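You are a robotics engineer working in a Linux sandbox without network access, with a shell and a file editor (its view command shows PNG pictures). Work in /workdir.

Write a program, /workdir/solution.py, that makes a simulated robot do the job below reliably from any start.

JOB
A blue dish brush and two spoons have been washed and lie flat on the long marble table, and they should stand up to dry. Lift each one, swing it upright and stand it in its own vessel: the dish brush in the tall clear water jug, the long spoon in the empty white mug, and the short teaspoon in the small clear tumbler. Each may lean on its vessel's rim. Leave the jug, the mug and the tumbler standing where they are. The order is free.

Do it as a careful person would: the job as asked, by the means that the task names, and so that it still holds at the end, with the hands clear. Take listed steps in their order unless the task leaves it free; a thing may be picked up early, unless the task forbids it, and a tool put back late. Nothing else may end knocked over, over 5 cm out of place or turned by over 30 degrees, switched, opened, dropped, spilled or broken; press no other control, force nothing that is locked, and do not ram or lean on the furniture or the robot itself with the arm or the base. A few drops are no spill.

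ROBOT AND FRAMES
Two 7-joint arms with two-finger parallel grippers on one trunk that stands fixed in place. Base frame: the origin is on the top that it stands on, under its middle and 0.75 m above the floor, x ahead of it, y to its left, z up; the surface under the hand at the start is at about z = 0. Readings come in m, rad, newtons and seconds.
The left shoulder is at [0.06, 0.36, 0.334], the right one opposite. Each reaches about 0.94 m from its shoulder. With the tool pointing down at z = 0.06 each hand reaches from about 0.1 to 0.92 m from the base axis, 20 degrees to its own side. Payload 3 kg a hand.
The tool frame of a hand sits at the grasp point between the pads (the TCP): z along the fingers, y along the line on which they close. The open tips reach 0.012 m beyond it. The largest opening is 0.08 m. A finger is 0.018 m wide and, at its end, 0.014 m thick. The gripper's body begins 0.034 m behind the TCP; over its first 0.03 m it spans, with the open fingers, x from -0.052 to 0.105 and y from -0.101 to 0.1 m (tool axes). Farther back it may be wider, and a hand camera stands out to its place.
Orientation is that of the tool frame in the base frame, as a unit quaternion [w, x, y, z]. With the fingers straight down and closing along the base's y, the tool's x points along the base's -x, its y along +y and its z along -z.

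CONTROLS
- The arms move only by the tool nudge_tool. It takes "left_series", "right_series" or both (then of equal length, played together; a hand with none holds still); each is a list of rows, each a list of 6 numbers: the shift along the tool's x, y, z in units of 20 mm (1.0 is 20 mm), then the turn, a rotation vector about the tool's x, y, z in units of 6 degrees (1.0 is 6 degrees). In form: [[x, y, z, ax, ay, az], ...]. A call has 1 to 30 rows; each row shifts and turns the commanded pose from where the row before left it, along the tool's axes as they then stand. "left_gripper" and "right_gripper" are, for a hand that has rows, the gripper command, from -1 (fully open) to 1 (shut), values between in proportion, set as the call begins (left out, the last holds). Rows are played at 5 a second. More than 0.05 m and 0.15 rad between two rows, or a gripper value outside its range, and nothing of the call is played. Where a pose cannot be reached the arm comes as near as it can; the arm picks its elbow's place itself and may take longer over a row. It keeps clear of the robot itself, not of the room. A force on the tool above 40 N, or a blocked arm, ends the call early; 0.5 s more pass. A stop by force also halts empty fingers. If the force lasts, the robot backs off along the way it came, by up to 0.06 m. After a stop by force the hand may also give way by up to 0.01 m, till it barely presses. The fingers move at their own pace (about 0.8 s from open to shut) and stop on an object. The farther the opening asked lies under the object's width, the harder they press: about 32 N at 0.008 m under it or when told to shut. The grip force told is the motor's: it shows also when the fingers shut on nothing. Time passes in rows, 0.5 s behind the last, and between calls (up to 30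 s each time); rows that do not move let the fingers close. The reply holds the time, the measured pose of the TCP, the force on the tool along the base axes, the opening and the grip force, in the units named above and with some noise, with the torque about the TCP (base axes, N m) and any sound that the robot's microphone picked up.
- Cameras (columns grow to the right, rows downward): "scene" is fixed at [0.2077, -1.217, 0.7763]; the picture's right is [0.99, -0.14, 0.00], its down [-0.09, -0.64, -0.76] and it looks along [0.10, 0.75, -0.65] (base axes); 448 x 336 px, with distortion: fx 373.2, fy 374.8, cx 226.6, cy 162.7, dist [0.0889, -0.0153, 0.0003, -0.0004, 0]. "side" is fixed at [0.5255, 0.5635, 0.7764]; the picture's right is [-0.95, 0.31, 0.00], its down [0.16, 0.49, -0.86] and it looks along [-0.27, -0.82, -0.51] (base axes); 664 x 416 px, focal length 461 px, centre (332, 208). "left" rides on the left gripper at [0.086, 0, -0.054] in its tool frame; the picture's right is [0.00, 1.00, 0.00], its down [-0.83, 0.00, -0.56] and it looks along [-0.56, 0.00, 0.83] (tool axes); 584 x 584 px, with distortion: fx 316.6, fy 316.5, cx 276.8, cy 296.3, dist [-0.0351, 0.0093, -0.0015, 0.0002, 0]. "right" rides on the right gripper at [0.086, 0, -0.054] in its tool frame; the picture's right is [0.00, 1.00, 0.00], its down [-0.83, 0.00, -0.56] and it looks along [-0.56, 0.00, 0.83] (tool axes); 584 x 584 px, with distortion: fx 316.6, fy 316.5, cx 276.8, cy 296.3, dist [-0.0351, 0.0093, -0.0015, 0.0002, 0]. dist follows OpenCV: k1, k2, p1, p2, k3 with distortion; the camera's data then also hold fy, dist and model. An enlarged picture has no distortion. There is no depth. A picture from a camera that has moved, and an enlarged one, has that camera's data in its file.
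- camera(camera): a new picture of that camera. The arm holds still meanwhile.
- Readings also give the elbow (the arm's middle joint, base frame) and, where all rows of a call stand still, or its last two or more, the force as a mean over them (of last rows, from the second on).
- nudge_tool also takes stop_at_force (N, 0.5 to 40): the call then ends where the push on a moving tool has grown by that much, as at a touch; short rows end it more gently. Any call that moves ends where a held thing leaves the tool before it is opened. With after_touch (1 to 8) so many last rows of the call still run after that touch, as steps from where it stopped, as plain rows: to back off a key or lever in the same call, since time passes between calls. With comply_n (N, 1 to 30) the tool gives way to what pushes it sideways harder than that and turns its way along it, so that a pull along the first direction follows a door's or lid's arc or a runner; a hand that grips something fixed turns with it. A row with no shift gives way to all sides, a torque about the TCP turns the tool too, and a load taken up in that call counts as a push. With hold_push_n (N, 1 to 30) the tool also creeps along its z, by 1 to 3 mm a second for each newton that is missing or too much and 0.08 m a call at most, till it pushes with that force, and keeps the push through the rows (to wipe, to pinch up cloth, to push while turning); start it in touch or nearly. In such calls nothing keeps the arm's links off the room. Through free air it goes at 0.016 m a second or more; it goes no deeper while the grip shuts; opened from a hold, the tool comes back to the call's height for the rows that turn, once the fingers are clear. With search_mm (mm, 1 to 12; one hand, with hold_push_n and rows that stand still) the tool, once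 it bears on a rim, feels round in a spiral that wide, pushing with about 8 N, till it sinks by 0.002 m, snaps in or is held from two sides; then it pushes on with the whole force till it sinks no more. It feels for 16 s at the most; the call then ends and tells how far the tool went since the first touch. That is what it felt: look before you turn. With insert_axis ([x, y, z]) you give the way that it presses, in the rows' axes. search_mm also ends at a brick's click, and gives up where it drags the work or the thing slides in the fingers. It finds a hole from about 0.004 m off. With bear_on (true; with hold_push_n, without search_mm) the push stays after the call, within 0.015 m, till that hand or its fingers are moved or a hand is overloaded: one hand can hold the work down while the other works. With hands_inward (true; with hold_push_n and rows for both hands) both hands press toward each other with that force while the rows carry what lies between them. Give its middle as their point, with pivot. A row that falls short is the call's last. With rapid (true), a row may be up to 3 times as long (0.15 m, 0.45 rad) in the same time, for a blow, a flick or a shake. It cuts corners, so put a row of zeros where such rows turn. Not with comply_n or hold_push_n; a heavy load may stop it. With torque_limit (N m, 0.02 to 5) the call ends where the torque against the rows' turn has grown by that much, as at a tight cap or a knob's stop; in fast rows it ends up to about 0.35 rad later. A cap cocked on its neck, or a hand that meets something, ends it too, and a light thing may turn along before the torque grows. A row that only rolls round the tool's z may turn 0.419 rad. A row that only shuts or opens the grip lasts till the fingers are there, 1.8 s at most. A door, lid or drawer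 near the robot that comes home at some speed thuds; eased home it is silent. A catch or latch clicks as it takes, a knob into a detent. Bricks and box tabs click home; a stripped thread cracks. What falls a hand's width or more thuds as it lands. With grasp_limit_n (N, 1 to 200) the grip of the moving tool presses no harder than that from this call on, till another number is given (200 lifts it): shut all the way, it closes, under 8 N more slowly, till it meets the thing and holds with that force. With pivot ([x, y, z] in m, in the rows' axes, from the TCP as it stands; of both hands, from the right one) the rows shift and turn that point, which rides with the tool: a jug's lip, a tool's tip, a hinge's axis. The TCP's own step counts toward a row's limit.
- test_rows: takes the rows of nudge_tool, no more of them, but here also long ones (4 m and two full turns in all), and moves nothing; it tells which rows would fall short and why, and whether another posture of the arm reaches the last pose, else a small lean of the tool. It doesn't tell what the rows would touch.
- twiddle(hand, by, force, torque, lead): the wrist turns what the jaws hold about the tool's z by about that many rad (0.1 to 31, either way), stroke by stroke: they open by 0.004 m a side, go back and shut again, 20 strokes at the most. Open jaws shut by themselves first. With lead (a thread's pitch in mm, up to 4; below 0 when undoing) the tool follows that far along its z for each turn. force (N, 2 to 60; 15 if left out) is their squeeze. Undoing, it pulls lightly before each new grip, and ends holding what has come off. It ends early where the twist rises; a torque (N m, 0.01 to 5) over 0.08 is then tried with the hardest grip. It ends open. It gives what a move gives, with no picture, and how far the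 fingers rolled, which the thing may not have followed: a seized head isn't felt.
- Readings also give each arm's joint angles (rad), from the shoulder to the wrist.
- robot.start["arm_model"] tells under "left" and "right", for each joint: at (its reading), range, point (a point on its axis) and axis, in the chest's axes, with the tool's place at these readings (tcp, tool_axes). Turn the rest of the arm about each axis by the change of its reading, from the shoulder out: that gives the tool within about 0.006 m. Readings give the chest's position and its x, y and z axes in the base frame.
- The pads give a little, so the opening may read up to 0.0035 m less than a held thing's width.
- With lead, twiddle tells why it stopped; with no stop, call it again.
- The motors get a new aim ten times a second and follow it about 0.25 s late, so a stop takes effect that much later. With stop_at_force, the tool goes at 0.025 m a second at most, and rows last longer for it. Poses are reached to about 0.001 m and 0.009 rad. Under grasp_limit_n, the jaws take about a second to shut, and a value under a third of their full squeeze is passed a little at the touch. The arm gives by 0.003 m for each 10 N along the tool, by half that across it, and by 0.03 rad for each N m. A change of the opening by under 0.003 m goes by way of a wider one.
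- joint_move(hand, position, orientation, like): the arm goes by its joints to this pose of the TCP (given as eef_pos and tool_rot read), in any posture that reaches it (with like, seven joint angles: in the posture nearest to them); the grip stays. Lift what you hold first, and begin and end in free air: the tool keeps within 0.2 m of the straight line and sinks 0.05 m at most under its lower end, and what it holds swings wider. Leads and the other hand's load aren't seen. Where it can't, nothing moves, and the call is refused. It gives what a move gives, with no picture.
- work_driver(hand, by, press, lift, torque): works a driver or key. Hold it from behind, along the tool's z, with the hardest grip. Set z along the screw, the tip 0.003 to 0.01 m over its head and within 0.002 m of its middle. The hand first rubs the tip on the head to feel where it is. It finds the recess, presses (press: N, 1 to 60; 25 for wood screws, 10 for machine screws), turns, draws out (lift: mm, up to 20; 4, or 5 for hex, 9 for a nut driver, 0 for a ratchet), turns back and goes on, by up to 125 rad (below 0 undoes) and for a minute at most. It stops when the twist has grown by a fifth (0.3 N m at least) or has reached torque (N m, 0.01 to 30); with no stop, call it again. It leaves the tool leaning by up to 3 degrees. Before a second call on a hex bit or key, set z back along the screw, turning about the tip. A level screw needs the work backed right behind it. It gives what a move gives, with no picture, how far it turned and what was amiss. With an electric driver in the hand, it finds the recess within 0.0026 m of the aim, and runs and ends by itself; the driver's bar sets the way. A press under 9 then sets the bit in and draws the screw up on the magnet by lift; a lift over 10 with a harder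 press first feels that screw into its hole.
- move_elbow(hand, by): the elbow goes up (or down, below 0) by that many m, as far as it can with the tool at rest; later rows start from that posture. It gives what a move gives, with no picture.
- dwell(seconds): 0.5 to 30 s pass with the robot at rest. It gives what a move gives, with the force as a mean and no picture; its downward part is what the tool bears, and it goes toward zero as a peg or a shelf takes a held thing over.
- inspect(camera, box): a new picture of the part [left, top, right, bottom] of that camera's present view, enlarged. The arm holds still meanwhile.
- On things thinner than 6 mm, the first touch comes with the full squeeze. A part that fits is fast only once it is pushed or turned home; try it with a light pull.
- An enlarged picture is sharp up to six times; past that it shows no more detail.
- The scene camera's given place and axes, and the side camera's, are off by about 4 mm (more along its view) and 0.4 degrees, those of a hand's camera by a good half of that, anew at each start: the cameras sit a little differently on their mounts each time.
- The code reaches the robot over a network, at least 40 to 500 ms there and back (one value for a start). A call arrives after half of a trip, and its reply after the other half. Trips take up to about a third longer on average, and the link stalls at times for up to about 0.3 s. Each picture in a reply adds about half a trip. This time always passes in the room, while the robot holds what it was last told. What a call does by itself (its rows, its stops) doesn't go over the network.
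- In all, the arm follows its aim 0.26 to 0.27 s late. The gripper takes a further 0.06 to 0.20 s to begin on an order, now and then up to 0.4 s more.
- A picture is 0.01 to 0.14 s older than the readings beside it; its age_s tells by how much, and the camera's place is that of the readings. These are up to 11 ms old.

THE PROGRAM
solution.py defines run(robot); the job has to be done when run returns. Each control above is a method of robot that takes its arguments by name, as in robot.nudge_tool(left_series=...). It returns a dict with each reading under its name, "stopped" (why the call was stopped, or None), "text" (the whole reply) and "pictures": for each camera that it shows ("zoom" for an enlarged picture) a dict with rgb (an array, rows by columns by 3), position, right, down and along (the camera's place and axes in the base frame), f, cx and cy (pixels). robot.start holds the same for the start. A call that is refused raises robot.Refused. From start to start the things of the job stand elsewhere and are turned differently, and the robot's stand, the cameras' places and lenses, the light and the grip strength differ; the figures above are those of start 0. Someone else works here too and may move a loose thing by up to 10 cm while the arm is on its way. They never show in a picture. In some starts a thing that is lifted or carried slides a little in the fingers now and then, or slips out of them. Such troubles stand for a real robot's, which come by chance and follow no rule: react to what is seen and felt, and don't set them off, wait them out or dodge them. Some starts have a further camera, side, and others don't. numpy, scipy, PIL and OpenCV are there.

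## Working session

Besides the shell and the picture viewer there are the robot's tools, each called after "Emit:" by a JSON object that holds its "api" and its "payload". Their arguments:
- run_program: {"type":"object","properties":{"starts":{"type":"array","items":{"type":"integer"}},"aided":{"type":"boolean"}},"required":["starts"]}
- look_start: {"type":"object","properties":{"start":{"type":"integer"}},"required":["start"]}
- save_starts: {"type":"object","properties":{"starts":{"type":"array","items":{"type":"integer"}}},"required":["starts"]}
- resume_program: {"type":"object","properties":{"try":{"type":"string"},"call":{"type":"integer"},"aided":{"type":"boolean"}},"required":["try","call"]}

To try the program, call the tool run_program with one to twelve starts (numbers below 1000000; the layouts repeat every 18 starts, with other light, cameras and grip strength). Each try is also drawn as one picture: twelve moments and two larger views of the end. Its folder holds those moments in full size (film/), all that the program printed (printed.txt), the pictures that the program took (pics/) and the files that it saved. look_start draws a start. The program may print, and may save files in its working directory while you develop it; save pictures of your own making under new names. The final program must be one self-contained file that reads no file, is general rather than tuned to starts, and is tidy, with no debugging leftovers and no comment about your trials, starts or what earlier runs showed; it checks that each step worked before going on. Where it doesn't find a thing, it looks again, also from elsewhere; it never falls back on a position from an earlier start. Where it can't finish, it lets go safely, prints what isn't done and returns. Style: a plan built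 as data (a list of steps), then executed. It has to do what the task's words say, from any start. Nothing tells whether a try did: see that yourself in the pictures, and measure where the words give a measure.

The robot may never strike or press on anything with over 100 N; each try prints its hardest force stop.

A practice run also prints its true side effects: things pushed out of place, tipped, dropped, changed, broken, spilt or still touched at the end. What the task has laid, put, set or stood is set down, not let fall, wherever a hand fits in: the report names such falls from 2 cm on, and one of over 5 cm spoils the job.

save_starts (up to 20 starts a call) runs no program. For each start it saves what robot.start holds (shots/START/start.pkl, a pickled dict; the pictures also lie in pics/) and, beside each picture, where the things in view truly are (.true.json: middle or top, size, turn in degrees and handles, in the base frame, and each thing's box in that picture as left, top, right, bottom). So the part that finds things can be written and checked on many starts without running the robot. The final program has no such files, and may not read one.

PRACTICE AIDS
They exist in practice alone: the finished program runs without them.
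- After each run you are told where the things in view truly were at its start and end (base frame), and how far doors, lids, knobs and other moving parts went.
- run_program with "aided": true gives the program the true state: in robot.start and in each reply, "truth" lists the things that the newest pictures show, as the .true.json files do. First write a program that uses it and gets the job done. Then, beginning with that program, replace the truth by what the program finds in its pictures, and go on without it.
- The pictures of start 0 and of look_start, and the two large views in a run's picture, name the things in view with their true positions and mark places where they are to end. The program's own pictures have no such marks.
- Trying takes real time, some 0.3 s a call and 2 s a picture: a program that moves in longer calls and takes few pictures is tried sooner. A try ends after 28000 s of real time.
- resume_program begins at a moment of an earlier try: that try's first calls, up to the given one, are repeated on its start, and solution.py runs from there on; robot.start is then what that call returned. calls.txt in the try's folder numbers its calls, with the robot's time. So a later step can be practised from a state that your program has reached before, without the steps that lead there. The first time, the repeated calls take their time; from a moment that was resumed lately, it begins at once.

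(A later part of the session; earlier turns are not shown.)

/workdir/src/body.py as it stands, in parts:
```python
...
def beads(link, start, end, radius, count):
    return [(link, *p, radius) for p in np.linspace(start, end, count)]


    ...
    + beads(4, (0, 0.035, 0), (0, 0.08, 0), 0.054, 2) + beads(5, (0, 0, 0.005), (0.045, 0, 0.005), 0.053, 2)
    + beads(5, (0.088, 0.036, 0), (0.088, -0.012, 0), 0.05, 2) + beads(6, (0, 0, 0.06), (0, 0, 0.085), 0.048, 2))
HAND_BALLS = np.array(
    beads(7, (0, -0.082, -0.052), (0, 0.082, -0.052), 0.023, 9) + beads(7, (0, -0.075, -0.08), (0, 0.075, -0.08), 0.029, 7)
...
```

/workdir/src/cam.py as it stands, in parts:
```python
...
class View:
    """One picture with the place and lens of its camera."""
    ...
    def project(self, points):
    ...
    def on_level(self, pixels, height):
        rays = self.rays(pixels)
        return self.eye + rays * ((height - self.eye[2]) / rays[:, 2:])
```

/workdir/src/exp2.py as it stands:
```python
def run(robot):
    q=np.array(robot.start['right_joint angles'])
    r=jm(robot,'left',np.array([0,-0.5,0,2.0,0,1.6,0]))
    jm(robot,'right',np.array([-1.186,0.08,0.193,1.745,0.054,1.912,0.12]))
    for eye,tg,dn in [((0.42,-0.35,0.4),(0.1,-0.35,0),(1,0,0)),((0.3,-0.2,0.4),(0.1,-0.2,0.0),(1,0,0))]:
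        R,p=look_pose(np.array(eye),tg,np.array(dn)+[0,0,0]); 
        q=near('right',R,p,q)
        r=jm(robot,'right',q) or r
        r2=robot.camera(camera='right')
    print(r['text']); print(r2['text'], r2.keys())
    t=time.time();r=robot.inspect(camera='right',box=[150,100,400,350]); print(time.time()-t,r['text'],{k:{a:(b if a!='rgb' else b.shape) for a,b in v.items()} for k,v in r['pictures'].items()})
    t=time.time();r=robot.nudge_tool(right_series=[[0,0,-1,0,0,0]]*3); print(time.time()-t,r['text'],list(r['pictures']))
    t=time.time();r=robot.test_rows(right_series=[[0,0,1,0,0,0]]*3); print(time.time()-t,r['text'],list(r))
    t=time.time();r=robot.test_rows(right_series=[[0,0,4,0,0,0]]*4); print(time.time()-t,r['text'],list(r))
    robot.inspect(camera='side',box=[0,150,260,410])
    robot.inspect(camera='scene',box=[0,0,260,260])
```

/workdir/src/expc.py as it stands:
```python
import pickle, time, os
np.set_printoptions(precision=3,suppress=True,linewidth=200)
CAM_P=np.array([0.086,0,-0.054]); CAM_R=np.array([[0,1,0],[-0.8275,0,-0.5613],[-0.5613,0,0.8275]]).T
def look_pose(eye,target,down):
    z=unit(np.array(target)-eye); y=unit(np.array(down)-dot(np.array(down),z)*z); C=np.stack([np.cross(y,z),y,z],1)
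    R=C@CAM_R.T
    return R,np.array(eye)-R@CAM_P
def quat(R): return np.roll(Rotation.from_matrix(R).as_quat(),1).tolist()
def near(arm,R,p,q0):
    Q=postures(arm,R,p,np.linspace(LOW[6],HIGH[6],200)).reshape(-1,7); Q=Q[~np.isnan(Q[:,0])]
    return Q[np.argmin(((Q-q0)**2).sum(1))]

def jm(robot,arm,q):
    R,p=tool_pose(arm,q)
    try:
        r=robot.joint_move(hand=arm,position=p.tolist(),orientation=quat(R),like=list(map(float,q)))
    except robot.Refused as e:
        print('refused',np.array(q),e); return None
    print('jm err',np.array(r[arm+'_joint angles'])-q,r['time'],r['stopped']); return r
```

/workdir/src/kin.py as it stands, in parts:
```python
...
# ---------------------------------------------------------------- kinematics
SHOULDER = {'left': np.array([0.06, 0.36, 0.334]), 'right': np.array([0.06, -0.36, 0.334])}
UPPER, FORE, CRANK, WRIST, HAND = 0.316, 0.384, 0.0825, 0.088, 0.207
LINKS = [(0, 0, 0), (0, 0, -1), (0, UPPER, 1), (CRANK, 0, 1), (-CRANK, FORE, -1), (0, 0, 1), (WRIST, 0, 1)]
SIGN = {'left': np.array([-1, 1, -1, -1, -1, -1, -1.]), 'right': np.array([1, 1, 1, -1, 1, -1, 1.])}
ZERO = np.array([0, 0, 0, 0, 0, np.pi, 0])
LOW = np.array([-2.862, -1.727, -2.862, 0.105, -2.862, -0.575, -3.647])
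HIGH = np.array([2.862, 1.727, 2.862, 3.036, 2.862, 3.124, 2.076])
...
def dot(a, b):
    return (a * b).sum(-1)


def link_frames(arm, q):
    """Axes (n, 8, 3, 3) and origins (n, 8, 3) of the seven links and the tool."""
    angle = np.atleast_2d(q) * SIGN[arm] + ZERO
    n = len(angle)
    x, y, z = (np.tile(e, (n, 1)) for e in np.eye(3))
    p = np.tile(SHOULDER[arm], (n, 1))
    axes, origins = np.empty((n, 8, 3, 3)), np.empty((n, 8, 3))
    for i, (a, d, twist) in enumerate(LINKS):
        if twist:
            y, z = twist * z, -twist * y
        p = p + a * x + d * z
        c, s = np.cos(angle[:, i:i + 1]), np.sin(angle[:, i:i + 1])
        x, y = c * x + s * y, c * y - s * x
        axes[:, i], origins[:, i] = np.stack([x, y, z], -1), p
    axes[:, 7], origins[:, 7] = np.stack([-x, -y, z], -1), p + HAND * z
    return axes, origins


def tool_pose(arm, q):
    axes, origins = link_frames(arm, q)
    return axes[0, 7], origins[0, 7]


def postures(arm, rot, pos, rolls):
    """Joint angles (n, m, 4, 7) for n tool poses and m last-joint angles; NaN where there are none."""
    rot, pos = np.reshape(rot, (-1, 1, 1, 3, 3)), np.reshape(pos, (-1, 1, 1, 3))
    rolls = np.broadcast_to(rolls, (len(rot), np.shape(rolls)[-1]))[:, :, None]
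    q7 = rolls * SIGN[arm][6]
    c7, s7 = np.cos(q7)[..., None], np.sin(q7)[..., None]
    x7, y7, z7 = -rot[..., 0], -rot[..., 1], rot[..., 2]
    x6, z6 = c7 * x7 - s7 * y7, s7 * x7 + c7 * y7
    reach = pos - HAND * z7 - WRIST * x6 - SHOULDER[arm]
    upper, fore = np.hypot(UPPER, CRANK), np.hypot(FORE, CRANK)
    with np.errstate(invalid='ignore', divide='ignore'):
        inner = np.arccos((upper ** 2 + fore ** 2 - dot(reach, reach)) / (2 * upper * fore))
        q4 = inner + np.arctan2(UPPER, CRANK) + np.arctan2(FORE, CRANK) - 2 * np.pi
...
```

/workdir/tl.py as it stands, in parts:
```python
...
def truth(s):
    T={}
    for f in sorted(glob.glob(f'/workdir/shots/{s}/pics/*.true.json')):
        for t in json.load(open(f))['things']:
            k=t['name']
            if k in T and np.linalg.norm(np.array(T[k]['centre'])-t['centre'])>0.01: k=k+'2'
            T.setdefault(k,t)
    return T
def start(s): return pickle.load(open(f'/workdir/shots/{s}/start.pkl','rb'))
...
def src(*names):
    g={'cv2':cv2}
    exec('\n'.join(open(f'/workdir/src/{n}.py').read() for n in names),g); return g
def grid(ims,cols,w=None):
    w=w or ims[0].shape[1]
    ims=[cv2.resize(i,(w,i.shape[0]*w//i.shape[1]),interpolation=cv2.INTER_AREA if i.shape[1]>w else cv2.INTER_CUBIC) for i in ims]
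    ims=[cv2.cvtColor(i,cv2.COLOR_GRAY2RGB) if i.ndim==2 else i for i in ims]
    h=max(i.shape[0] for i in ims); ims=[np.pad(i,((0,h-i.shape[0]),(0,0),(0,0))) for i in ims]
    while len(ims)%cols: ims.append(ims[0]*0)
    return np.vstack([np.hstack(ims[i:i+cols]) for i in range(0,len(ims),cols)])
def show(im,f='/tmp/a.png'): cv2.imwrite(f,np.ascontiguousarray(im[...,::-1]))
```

View /tmp/a.png

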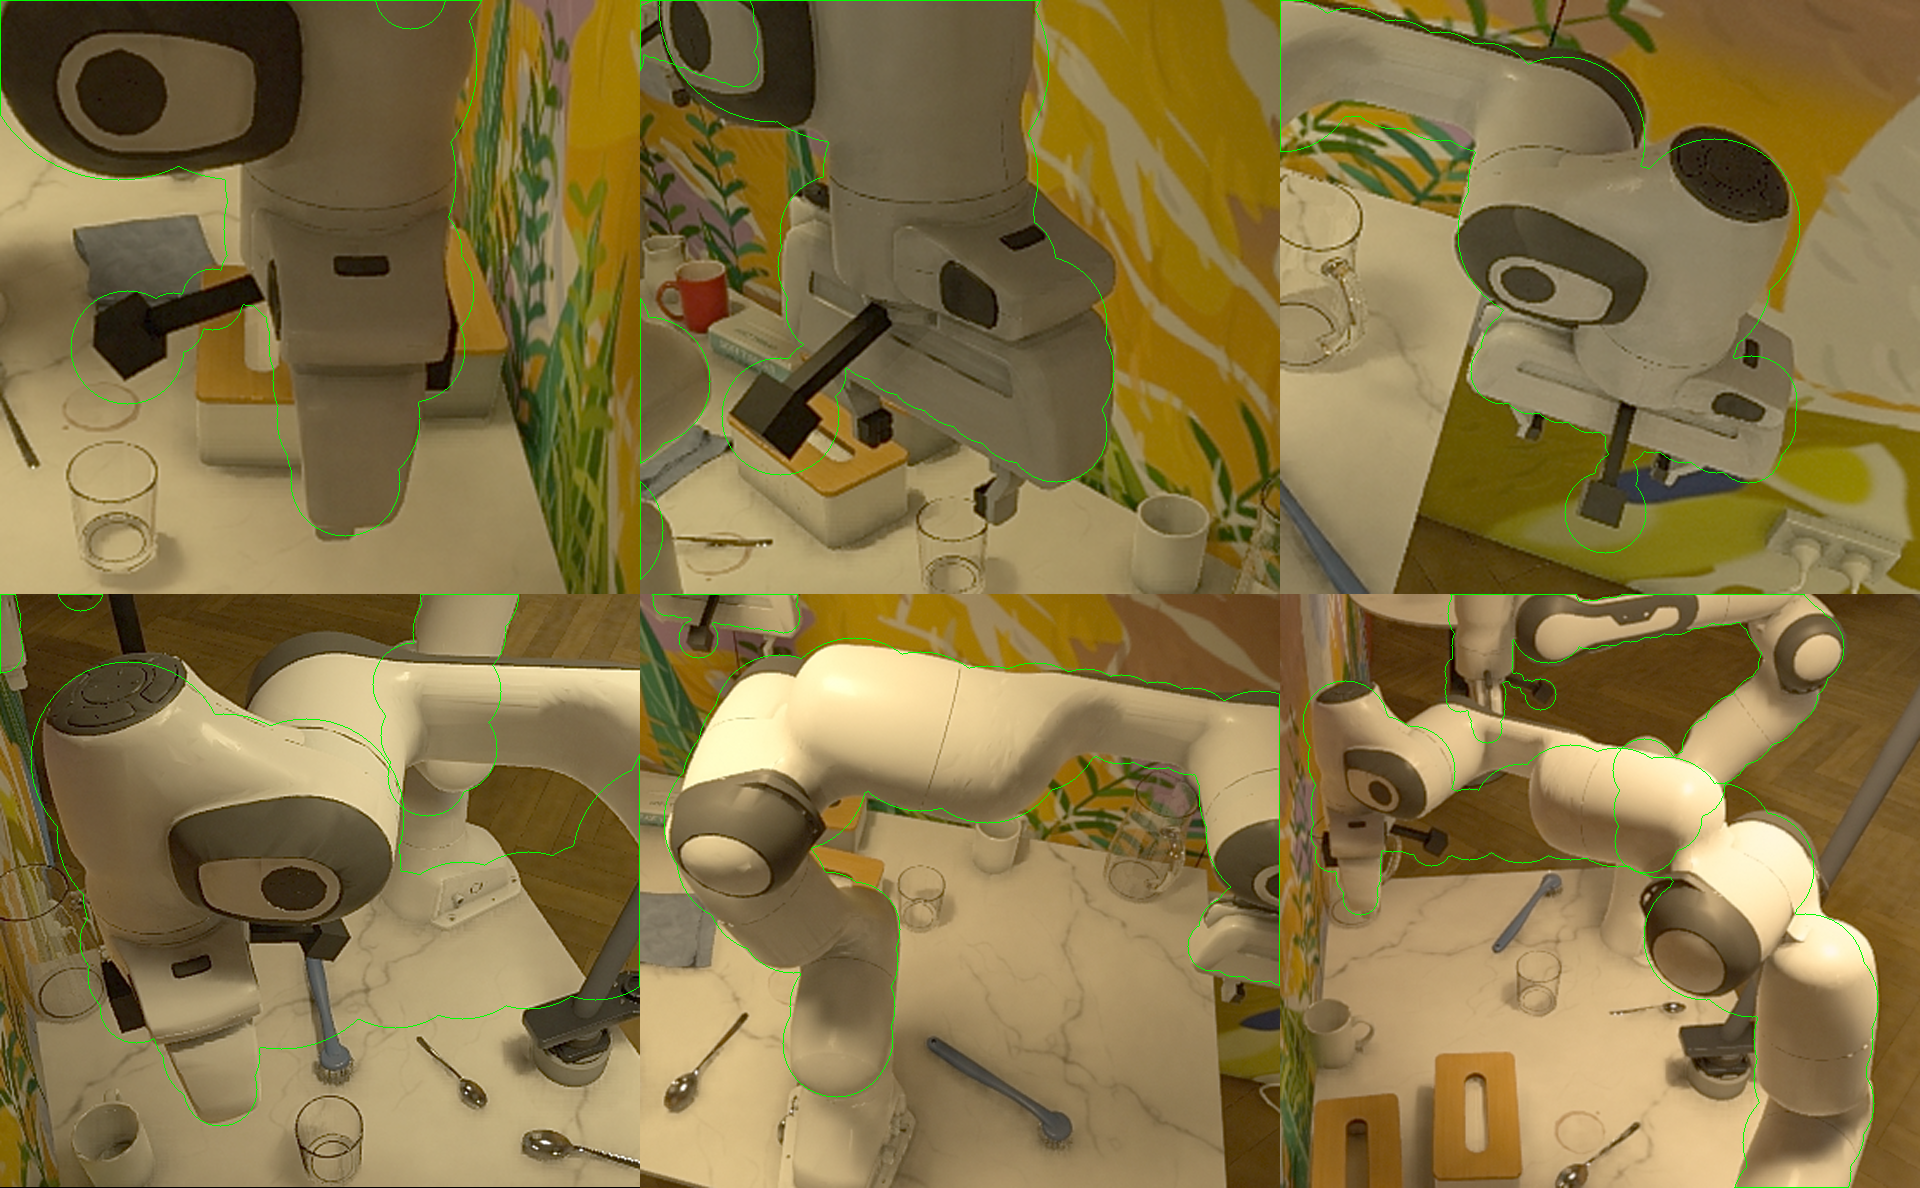

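```bash
cd /workdir; python3 - <<'E'
s=open('src/kin.py').read()
s=s.replace("""SHOULDER = {'left': np.array([0.06, 0.36, 0.334]), 'right': np.array([0.06, -0.36, 0.334])}
""","""# The right arm is modelled; the left one is its mirror image.
SHOULDER = np.array([0.06, -0.36, 0.334])
MIRROR = {'left': np.array([1., -1, 1]), 'right': np.ones(3)}
""")
s=s.replace("""SIGN = {'left': np.array([-1, 1, -1, -1, -1, -1, -1.]), 'right': np.array([1, 1, 1, -1, 1, -1, 1.])}""","SIGN = np.array([1, 1, 1, -1, 1, -1, 1.])")
s=s.replace("SIGN[arm]","SIGN").replace("SHOULDER[arm]","SHOULDER")
s=s.replace("""np.stack([-x, -y, z], -1), p + HAND * z
    return axes, origins""","""np.stack([-x, -y, z], -1) * MIRROR[arm], p + HAND * z
    return axes * MIRROR[arm][:, None], origins * MIRROR[arm]""")
s=s.replace("""    rot, pos = np.reshape(rot, (-1, 1, 1, 3, 3)), np.reshape(pos, (-1, 1, 1, 3))
""","""    rot = np.reshape(rot, (-1, 1, 1, 3, 3)) * np.outer(MIRROR[arm], MIRROR[arm])
    pos = np.reshape(pos, (-1, 1, 1, 3)) * MIRROR[arm]
""")
s=s.replace("q7 = rolls * SIGN[6]","q7 = rolls")
open('src/kin.py','w').write(s)
s=open('src/body.py').read()
s=s.replace("+ beads(6, (0, 0, 0.06), (0, 0, 0.085), 0.048, 2))","""+ beads(6, (0, 0, 0.06), (0, 0, 0.085), 0.048, 2)
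    + beads(6, (-0.015, 0.04, 0.08), (-0.013, 0.072, 0.086), 0.025, 2) + beads(6, (0.015, 0.04, 0.08), (0.013, 0.072, 0.086), 0.025, 2))""")
open('src/body.py','w').write(s)
E
cat >> src/expc.py <<'E'
def pose(r,arm):
    return Rotation.from_quat(np.roll(r[arm+'_tool_rot'],-1)).as_matrix(),np.array(r[arm+'_eef_pos'])
def rows(R,p,poses):
    out=[]
    for R1,p1 in poses:
        out.append((R.T@(p1-p)/0.02).tolist()+(Rotation.from_matrix(R.T@R1).as_rotvec()/np.radians(6)).tolist()); R,p=R1,p1
    return out
def rz(a): return Rotation.from_euler('z',a,degrees=True).as_matrix()
def ry(a): return Rotation.from_euler('y',a,degrees=True).as_matrix()
def rx(a): return Rotation.from_euler('x',a,degrees=True).as_matrix()
DOWN=np.diag([-1.,1,-1])
E
cat > src/exp3.py <<'E'
def run(robot):
    r=jm(robot,'right',np.array([-1.3,-0.5,0,2.0,0,1.6,-1.3]))
    q=np.array(robot.start['left_joint angles'])
    q=near('left',DOWN,np.array([0.3,-0.15,0.3]),q); r=jm(robot,'left',q)
    R0,p0=pose(r,'left')
    def probe(name,R,a,b):
        P=np.linspace(a,b,28)
        t=robot.test_rows(left_series=rows(R0,p0,[(R,np.array([a[0],a[1],0.2]))]+[(R,p) for p in P]))
        print(name,a,b,'step',P[1]-P[0],'\n   ',t['text'][:700])
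    probe('base front, x toward',DOWN,(0.3,-0.3,0.015),(0.1,-0.3,0.015))
    probe('base side, y toward',DOWN,(0.06,-0.17,0.015),(0.06,-0.305,0.015))
    probe('base side, -x toward',rz(-90)@DOWN,(0.1,-0.17,0.015),(0.1,-0.305,0.015))
    probe('mast front',DOWN,(0.3,0,0.015),(0.03,0,0.015))
    probe('mast front high',DOWN,(0.25,0,0.3),(-0.02,0,0.3))
    probe('mast side',DOWN,(0.05,-0.2,0.015),(0.05,-0.065,0.015))
    probe('table',DOWN,(0.3,-0.15,0.05),(0.3,-0.15,-0.085))
E
cat src/kin.py src/expc.py src/exp3.py > solution.py
```

```text
(no output)
```

Emit:
{"api": "run_program", "payload": {"starts": [1]}}

```text
start 1: the program ran to its end; ended at 3 s after 9 calls; force stops 0; side effects: none; picture: runs/005_start1/film.png
truly, at the start (base frame, m): dish brush middle [0.141, -0.559, 0.02], turned -116.0 degrees; water jug middle [0.588, -0.756, 0.105], turned -164.0 degrees; spoon middle [0.085, -0.131, 0.009], turned 163.0 degrees; mug middle [0.611, -0.503, 0.048], turned -41.0 degrees; teaspoon middle [0.054, -0.277, 0.007], turned -176.0 degrees; tumbler middle [0.431, -0.384, 0.046], turned 12.0 degrees; bamboo lid middle [0.585, -0.13, 0.085], turned -88.0 degrees; bamboo lid middle [0.41, -0.2, 0.085], turned -93.0 degrees; tissue middle [0.407, -0.2, 0.068]
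truly, at the end (base frame, m): dish brush middle [0.141, -0.559, 0.02], turned -116.0 degrees; water jug middle [0.588, -0.756, 0.105], turned -164.0 degrees; spoon middle [0.085, -0.131, 0.009], turned 163.0 degrees; mug middle [0.611, -0.503, 0.048], turned -41.0 degrees; teaspoon middle [0.054, -0.277, 0.007], turned -176.0 degrees; tumbler middle [0.431, -0.384, 0.046], turned 12.0 degrees; bamboo lid middle [0.41, -0.2, 0.085], turned -93.0 degrees; tissue middle [0.407, -0.2, 0.068]; tissue box middle [0.41, -0.2, 0.041], turned -93.0 degrees; microfibre cloth middle [0.293, 0.045, 0.007]; bamboo lid middle [0.585, -0.13, 0.085], turned -88.0 degrees; tissue box middle [0.585, -0.13, 0.041], turned -88.0 degrees
jm err [-0.004 -0.001  0.005  0.002 -0.003 -0.001  0.003] 1.2 None
jm err [-0.099  0.003  0.103  0.002 -0.012 -0.002  0.01 ] 2.8 None
base front, x toward (0.3, -0.3, 0.015) (0.1, -0.3, 0.015) step [-0.007  0.     0.   ] 
    left hand would fall short: row 8, 9, 10, 11, 12, 13, 14, 15, 16, 17, 18, 19, 20, 21, 22, 23, 24, 25, 26, 27, 28, 29 (row 8: the arm would meet the robot's body; short by 0.007 m and 0.0 rad; no clear posture reaches the last pose from here)
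base side, y toward (0.06, -0.17, 0.015) (0.06, -0.305, 0.015) step [ 0.    -0.005  0.   ] 
    left hand would fall short: row 1, 2, 3, 4, 5, 6, 7, 8, 9, 10, 11, 12, 13, 14, 15, 16, 17, 18, 19, 20, 21, 22, 23, 24, 25, 26, 27, 28, 29 (row 1: the arm would meet the other arm; short by 0.123 m and 0.0 rad; no clear posture reaches the last pose from here)
base side, -x toward (0.1, -0.17, 0.015) (0.1, -0.305, 0.015) step [ 0.    -0.005  0.   ] 
    left hand would fall short: row 10, 11, 12, 13, 14, 15, 16, 17, 18, 19, 20, 21, 22, 23, 24, 25, 26, 27, 28, 29 (row 10: the arm would meet the robot's body; short by 0.003 m and 0.0 rad; no clear posture reaches the last pose from here)
mast front (0.3, 0, 0.015) (0.03, 0, 0.015) step [-0.01  0.    0.  ] 
    left hand would fall short: row 18, 19, 20, 21, 22, 23, 24, 25, 26, 27, 28, 29 (row 18: the arm would meet the robot's body; short by 0.004 m and 0.0 rad; no clear posture reaches the last pose from here)
mast front high (0.25, 0, 0.3) (-0.02, 0, 0.3) step [-0.01  0.    0.  ] 
    left hand would fall short: row 21, 22, 23, 24, 25, 26, 27, 28, 29 (row 21: the arm would meet the robot's body; short by 0.009 m and 0.0 rad; no clear posture reaches the last pose from here)
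mast side (0.05, -0.2, 0.015) (0.05, -0.065, 0.015) step [0.    0.005 0.   ] 
    left hand would fall short: row 1, 2, 3, 4, 5, 6, 7, 8, 9, 10, 11, 12, 13, 14, 15, 16, 17, 18, 19, 20, 21, 22, 23, 24, 25, 26, 27, 28, 29 (row 1: the arm would meet the other arm; short by 0.154 m and 0.0 rad; no clear posture reaches the last pose from here)
table (0.3, -0.15, 0.05) (0.3, -0.15, -0.085) step [ 0.     0.    -0.005] 
    every row is in reach
```

```bash
cd /workdir; python3 - <<'E'
from tl import *
globals().update(src('kin','cam'))
ims=[]
for s in range(18):
    S=start(s); v=View(S['pictures']['scene']); aim=v.on_level([v.centre],0)[0]
    sg=np.sign(truth(s)['water jug']['centre'][0])
    Y,X=np.meshgrid(np.arange(1.0,-1.1,-0.005)*sg,np.arange(0.8,-0.3,-0.005)*sg)
    acc=0;w=0
    for c in ('scene','side'):
        v=View(S['pictures'][c]); P=v.project(np.stack([X,Y,0*X],-1)).astype('f4')
        im=cv2.remap(v.rgb,P[...,0],P[...,1],cv2.INTER_LINEAR).astype(float); acc=np.maximum(acc,im)
    im=(255*(acc/255.)**0.6).astype('u1'); im[::20,::4]=(0,255,0); im[::4,::20]=(0,255,0); im[160,:]=(255,0,0); im[:,200]=(255,0,0)
    cv2.putText(im,str(s),(5,20),0,0.6,(0,255,255),2); ims.append(im); print(s,aim)
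show(grid(ims,4))
E
```

```text
0 [ 0.333 -0.313  0.   ]
1 [ 0.3   -0.411  0.   ]
2 [-0.006  0.25   0.   ]
3 [ 0.214 -0.395  0.   ]
4 [0.455 0.203 0.   ]
5 [ 0.079 -0.28   0.   ]
6 [ 0.285 -0.326  0.   ]
7 [ 0.538 -0.063  0.   ]
8 [ 0.384 -0.115  0.   ]
9 [-0.041  0.341  0.   ]
10 [0.208 0.061 0.   ]
11 [-0.137  0.363  0.   ]
12 [ 0.406 -0.323  0.   ]
13 [ 0.145 -0.26   0.   ]
14 [ 0.31  -0.434  0.   ]
15 [ 0.234 -0.242  0.   ]
16 [ 0.203 -0.522  0.   ]
17 [ 0.471 -0.322  0.   ]
```

View /tmp/a.png

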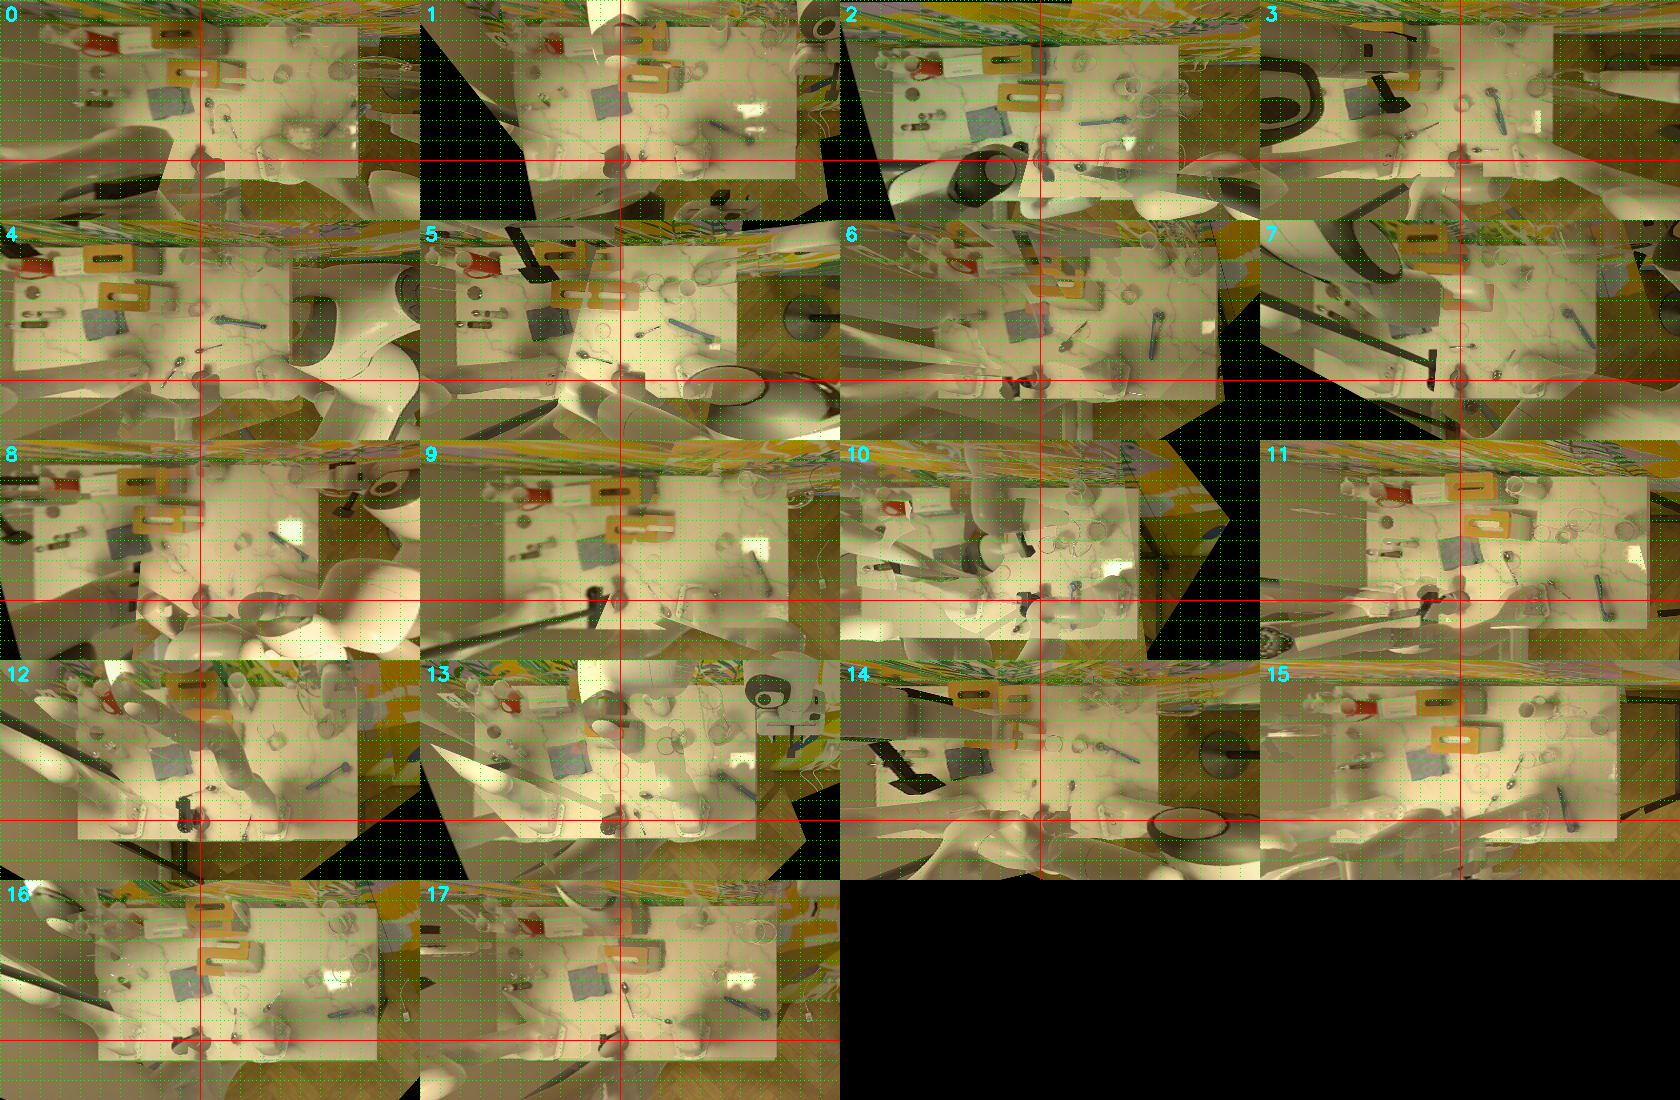

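```bash
cd /workdir
cat > src/body.py <<'E'


# ---------------------------------------------------------------- the robot's body and the room
def beads(link, start, end, radius, count=2):
    return [(link, *p, radius) for p in np.linspace(start, end, count)]


# Balls that fill the links and the hand: link, place in its frame, radius.
BALLS = np.array(
    beads(0, (0, -0.03, 0), (0, -0.075, 0), 0.058) + beads(0, (0, -0.04, -0.06), (0, -0.01, -0.11), 0.058)
    + beads(1, (0, 0, 0.03), (0, 0, 0.075), 0.058) + beads(1, (0, -0.06, 0.04), (0, -0.12, 0.005), 0.058)
    + beads(1, (0, -0.17, 0), (0, -0.22, 0), 0.06) + beads(2, (0.01, 0.005, -0.06), (0.05, 0.035, -0.03), 0.056)
    + beads(2, (0.0825, 0.02, 0), (0.0825, 0.06, 0), 0.057) + beads(3, (0, 0, 0.02), (0, 0, 0.06), 0.057)
    + beads(3, (-0.04, 0.03, 0.035), (-0.08, 0.065, 0), 0.057) + beads(4, (0, 0, -0.27), (0, 0.005, -0.22), 0.058)
    + beads(4, (0, 0.04, -0.185), (0, 0.04, -0.185), 0.05, 1) + beads(4, (0, 0.075, -0.145), (0, 0.09, -0.055), 0.036, 4)
    + beads(4, (0, 0.035, 0), (0, 0.08, 0), 0.054) + beads(5, (0, 0, 0.005), (0.045, 0, 0.005), 0.053)
    + beads(5, (0.088, 0.04, 0), (0.088, -0.012, 0), 0.05) + beads(6, (0, 0, 0.06), (0, 0, 0.085), 0.048)
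    + beads(6, (-0.015, -0.04, 0.08), (-0.013, -0.072, 0.086), 0.025)
    + beads(6, (0.015, -0.04, 0.08), (0.013, -0.072, 0.086), 0.025)
    + beads(7, (0, -0.082, -0.052), (0, 0.082, -0.052), 0.022, 9) + beads(7, (0, -0.075, -0.08), (0, 0.075, -0.08), 0.028, 7)
    + beads(7, (0, -0.068, -0.1), (0, 0.068, -0.1), 0.03, 5)
    + beads(7, (-0.035, -0.015, -0.07), (-0.035, 0.015, -0.07), 0.022)
    + beads(7, (-0.035, -0.015, -0.1), (-0.035, 0.015, -0.1), 0.022)
    + beads(7, (0.035, 0, -0.1), (0.07, 0, -0.075), 0.013, 3) + beads(7, (0.089, 0, -0.06), (0.089, 0, -0.06), 0.022, 1))
# Rods that stand for the mast and the two arms' feet: one end, the other, radius.
TRUNK = [((0.007, 0, 0), (-0.163, 0, 0.81), 0.02), ((-0.163, 0, 0.81), (-0.163, 0, 1.2), 0.06),
         ((0, 0, -0.1), (0, 0, 0.02), 0.05),
         ((0.06, 0.36, -0.1), (0.06, 0.36, 0.15), 0.07), ((0.06, -0.36, -0.1), (0.06, -0.36, 0.15), 0.07)]


def finger_balls(width):
    return np.array([ball for side in (-1, 1) for ball in
                     beads(7, (0, side * (width / 2 + 0.007), 0.003), (0, side * (width / 2 + 0.015), -0.025), 0.0105, 3)])


def ball_places(arm, q, balls):
    axes, origins = link_frames(arm, q)
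    link = balls[:, 0].astype(int)
    return np.einsum('nbij,bj->nbi', axes[:, link], balls[:, 1:4]) + origins[:, link]


def rod_distance(points, start, end):
    span, offset = np.subtract(end, start), points - start
    share = np.clip(offset @ span / (span @ span + 1e-12), 0, 1)
    return np.linalg.norm(offset - share[..., None] * span, axis=-1)


def cross_distance(first, second):
    square = dot(first, first)[..., None] + dot(second, second)[..., None, :] - 2 * first @ np.swapaxes(second, -1, -2)
    return np.sqrt(np.maximum(square, 0))
E
cat > src/exp4.py <<'E'
import re,sys
rng=np.random.default_rng(0)
class Sp:
    def __init__(s,arm,other,width=0.0):
        s.arm=arm; s.b=np.vstack([BALLS,finger_balls(width)]); s.o=ball_places('left' if arm=='right' else 'right',other,BALLS)[0]
    def parts(s,q):
        P=ball_places(s.arm,q,s.b); r=s.b[:,4]; L=s.b[:,0]; m=L>=2
        trunk=np.min([(rod_distance(P[:,m],a,b)-r[m]-c).min(1) for a,b,c in TRUNK],0)
        oth=(cross_distance(P[:,L>=1],s.o)-r[L>=1,None]-BALLS[:,4]).min((1,2))
        own=(cross_distance(P[:,L<=1],P[:,L>=5])-r[L<=1,None]-r[L>=5]).min((1,2))
        own2=(cross_distance(P[:,(L>=2)&(L<=4)],P[:,L>=7])-r[(L>=2)&(L<=4),None]-r[L>=7]).min((1,2))
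        room=np.minimum(0.62-(P[...,0]+r),0.64-(P[...,1]+r)); room=np.minimum(room,np.maximum(P[...,2]-r-0.13,0.33-P[...,0]-r)); room=np.minimum(room,P[...,2]-r-0.03)
        return trunk,oth,own,own2,room.min(1)
    def gap(s,q):
        t,o,w,w2,room=s.parts(q); return np.min([t-0.04,o-0.05,w-0.03,w2-0.01,room],0)
    def free(s,a,b):
        return s.gap(np.linspace(a,b,int(np.abs(a-b).max()/0.04)+2)).min()>0
    def route(s,a,b):
        if s.free(a,b): return [a,b]
        trees=[([a],[-1]),([b],[-1])]
        for i in range(1500):
            t=rng.uniform(LOW+0.1,HIGH-0.1); ok=[]
            for nodes,par in (trees[i%2],trees[1-i%2]):
                k=int(np.argmin(np.linalg.norm(np.array(nodes)-t,axis=1))); d=t-nodes[k]
                if not ok: t=nodes[k]+d*min(1,1.0/np.abs(d).max())
                line=np.linspace(nodes[k],t,int(np.abs(t-nodes[k]).max()/0.04)+2); bad=np.flatnonzero(s.gap(line)<0)
                if len(bad) and bad[0]<5: break
                t=line[bad[0]-2] if len(bad) else t; nodes.append(t); par.append(k); ok.append(len(bad)==0)
            if len(ok)==2 and ok[1]:
                H=[]
                for nodes,par in trees:
                    k=len(nodes)-1; h=[]
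                    while k>=0: h.append(nodes[k]); k=par[k]
                    H.append(h)
                path=H[0][::-1]+H[1][1:]; out=[path[0]]; i=0
                while i<len(path)-1:
                    j=next(j for j in range(len(path)-1,i,-1) if j==i+1 or s.free(path[i],path[j])); out.append(path[j]); i=j
                return out
def go(robot,sp,q0,q1):
    path=sp.route(q0,q1)
    if path is None: print('no route'); return None
    r=None
    for a,b in zip(path,path[1:]):
        n=int(np.abs(a-b).max()/0.9)+1
        for q in np.linspace(a,b,n+1)[1:]:
            R,p=tool_pose(sp.arm,q)
            try: r=robot.joint_move(hand=sp.arm,position=p.tolist(),orientation=quat(R),like=q.tolist()); LOG.append(('jm',sp.arm,q,np.array(r[sp.arm+'_joint angles']),r['stopped']))
            except robot.Refused as e: LOG.append(('jmref',sp.arm,q,str(e))); print('refused',q,np.array(sp.parts(q)).T,e); return r
            if r['stopped']: print(r['stopped']); return r
    return r
LOG=[]
def run(robot):
    park=np.array([-1.3,-0.5,0,2.0,0,1.6,-1.3]); parkl=np.array([0.0,-0.5,0,2.0,0,1.6,0])
    robot.nudge_tool(left_series=[[0]*6]*4,right_series=[[0]*6]*4,left_gripper=1,right_gripper=1)
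    jm(robot,'right',park); r=jm(robot,'left',parkl)
    for arm,other,pk in (('left',park,parkl),('right',parkl,park)):
        sp=Sp(arm,other); done=0
        while done<16:
            c=np.array([[0.06,-0.36,0],[0.06,-0.36,0],[0,0,0]][done%3]); az=rng.uniform(-180,180); u=rz(az)@[1,0,0]
            tilt=rng.uniform(25,70); R=rz(az)@ry(tilt)@DOWN@rz(rng.choice([0,0,180,90,-90])+rng.uniform(-20,20))
            p=c+u*0.2+[0,0,0.1]
            Q=postures(arm,R,p,np.linspace(LOW[6],HIGH[6],60)).reshape(-1,7); Q=Q[~np.isnan(Q[:,0])]
            Q=Q[(np.minimum(Q-LOW,HIGH-Q).min(1)>0.15)]
            if not len(Q): continue
            Q=Q[sp.gap(Q)>0.01]
            if not len(Q): continue
            q0=np.array(r[arm+'_joint angles']); q=Q[np.argmin(np.linalg.norm(Q-q0,axis=1))]
            if sp.gap(q0)[0]<0: print('start in collision',np.array(sp.parts(q0)).T); 
            r=go(robot,sp,q0,q) or r; done+=1
            R0,p0=pose(r,arm)
            if np.linalg.norm(p0-p)>0.01: continue
            for k in range(8):
                if k<3: R1=R; u1=u
                else: R1=Rotation.from_rotvec(rng.normal(0,0.3,3)).as_matrix()@R; u1=rz(rng.uniform(-25,25))@u
                z=[0.015,0.06,0.12][k] if k<3 else 0.015
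                P=np.linspace(c+u1*0.19+[0,0,z],c+u1*0.03+[0,0,z],29); poses=[(R1,x) for x in P]
                t=robot.test_rows(**{arm+'_series':rows(R0,p0,poses)})['text']
                LOG.append(('probe',arm,np.array(r[arm+'_joint angles']),R1,P,c,t))
        r=go(robot,sp,np.array(r[arm+'_joint angles']),pk) or r
    pickle.dump(LOG,open('log.pkl','wb'))
E
cat src/kin.py src/body.py src/expc.py src/exp4.py > solution.py
```

```text
(no output)
```

Emit:
{"api": "run_program", "payload": {"starts": [1]}}

```text
start 1: the program ran to its end; ended at 304 s after 321 calls; force stops 0; side effects: none; picture: runs/006_start1/film.png
truly, at the start (base frame, m): dish brush middle [0.141, -0.559, 0.02], turned -116.0 degrees; water jug middle [0.588, -0.756, 0.105], turned -164.0 degrees; spoon middle [0.085, -0.131, 0.009], turned 163.0 degrees; mug middle [0.611, -0.503, 0.048], turned -41.0 degrees; teaspoon middle [0.054, -0.277, 0.007], turned -176.0 degrees; tumbler middle [0.431, -0.384, 0.046], turned 12.0 degrees; bamboo lid middle [0.585, -0.13, 0.085], turned -88.0 degrees; bamboo lid middle [0.41, -0.2, 0.085], turned -93.0 degrees; tissue middle [0.407, -0.2, 0.068]
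truly, at the end (base frame, m): dish brush middle [0.141, -0.559, 0.02], turned -116.0 degrees; water jug middle [0.588, -0.756, 0.105], turned -164.0 degrees; spoon middle [0.085, -0.131, 0.009], turned 163.0 degrees; mug middle [0.611, -0.503, 0.048], turned -41.0 degrees; teaspoon middle [0.054, -0.277, 0.007], turned -176.0 degrees; tumbler middle [0.431, -0.384, 0.046], turned 12.0 degrees
jm err [-0.004 -0.001  0.003  0.002 -0.003 -0.003  0.003] 3.4 None
jm err [ 0.002  0.003  0.002 -0.002 -0.005 -0.001  0.003] 6.1 None
refused [ 0.748 -0.842  1.136  1.017 -1.859  1.807 -2.094] [[0.235 0.478 0.407 0.046 0.092]] it found no way there; nothing moved
refused [ 0.895 -0.573  0.227  1.411 -0.18   1.266 -1.014] [[0.109 0.334 0.395 0.027 0.126]] it found no way there; nothing moved
stopped (right hand): the arm was blocked; the commanded pose is now the measured one
start in collision [[-0.052  0.304  0.302  0.045  0.136]]
no route
start in collision [[-0.052  0.304  0.302  0.045  0.136]]
no route
start in collision [[-0.052  0.304  0.302  0.045  0.136]]
no route
start in collision [[-0.052  0.304  0.302  0.045  0.136]]
no route
start in collision [[-0.052  0.304  0.302  0.045  0.136]]
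no route
start in collision [[-0.052  0.304  0.302  0.045  0.136]]
no route
no route
```

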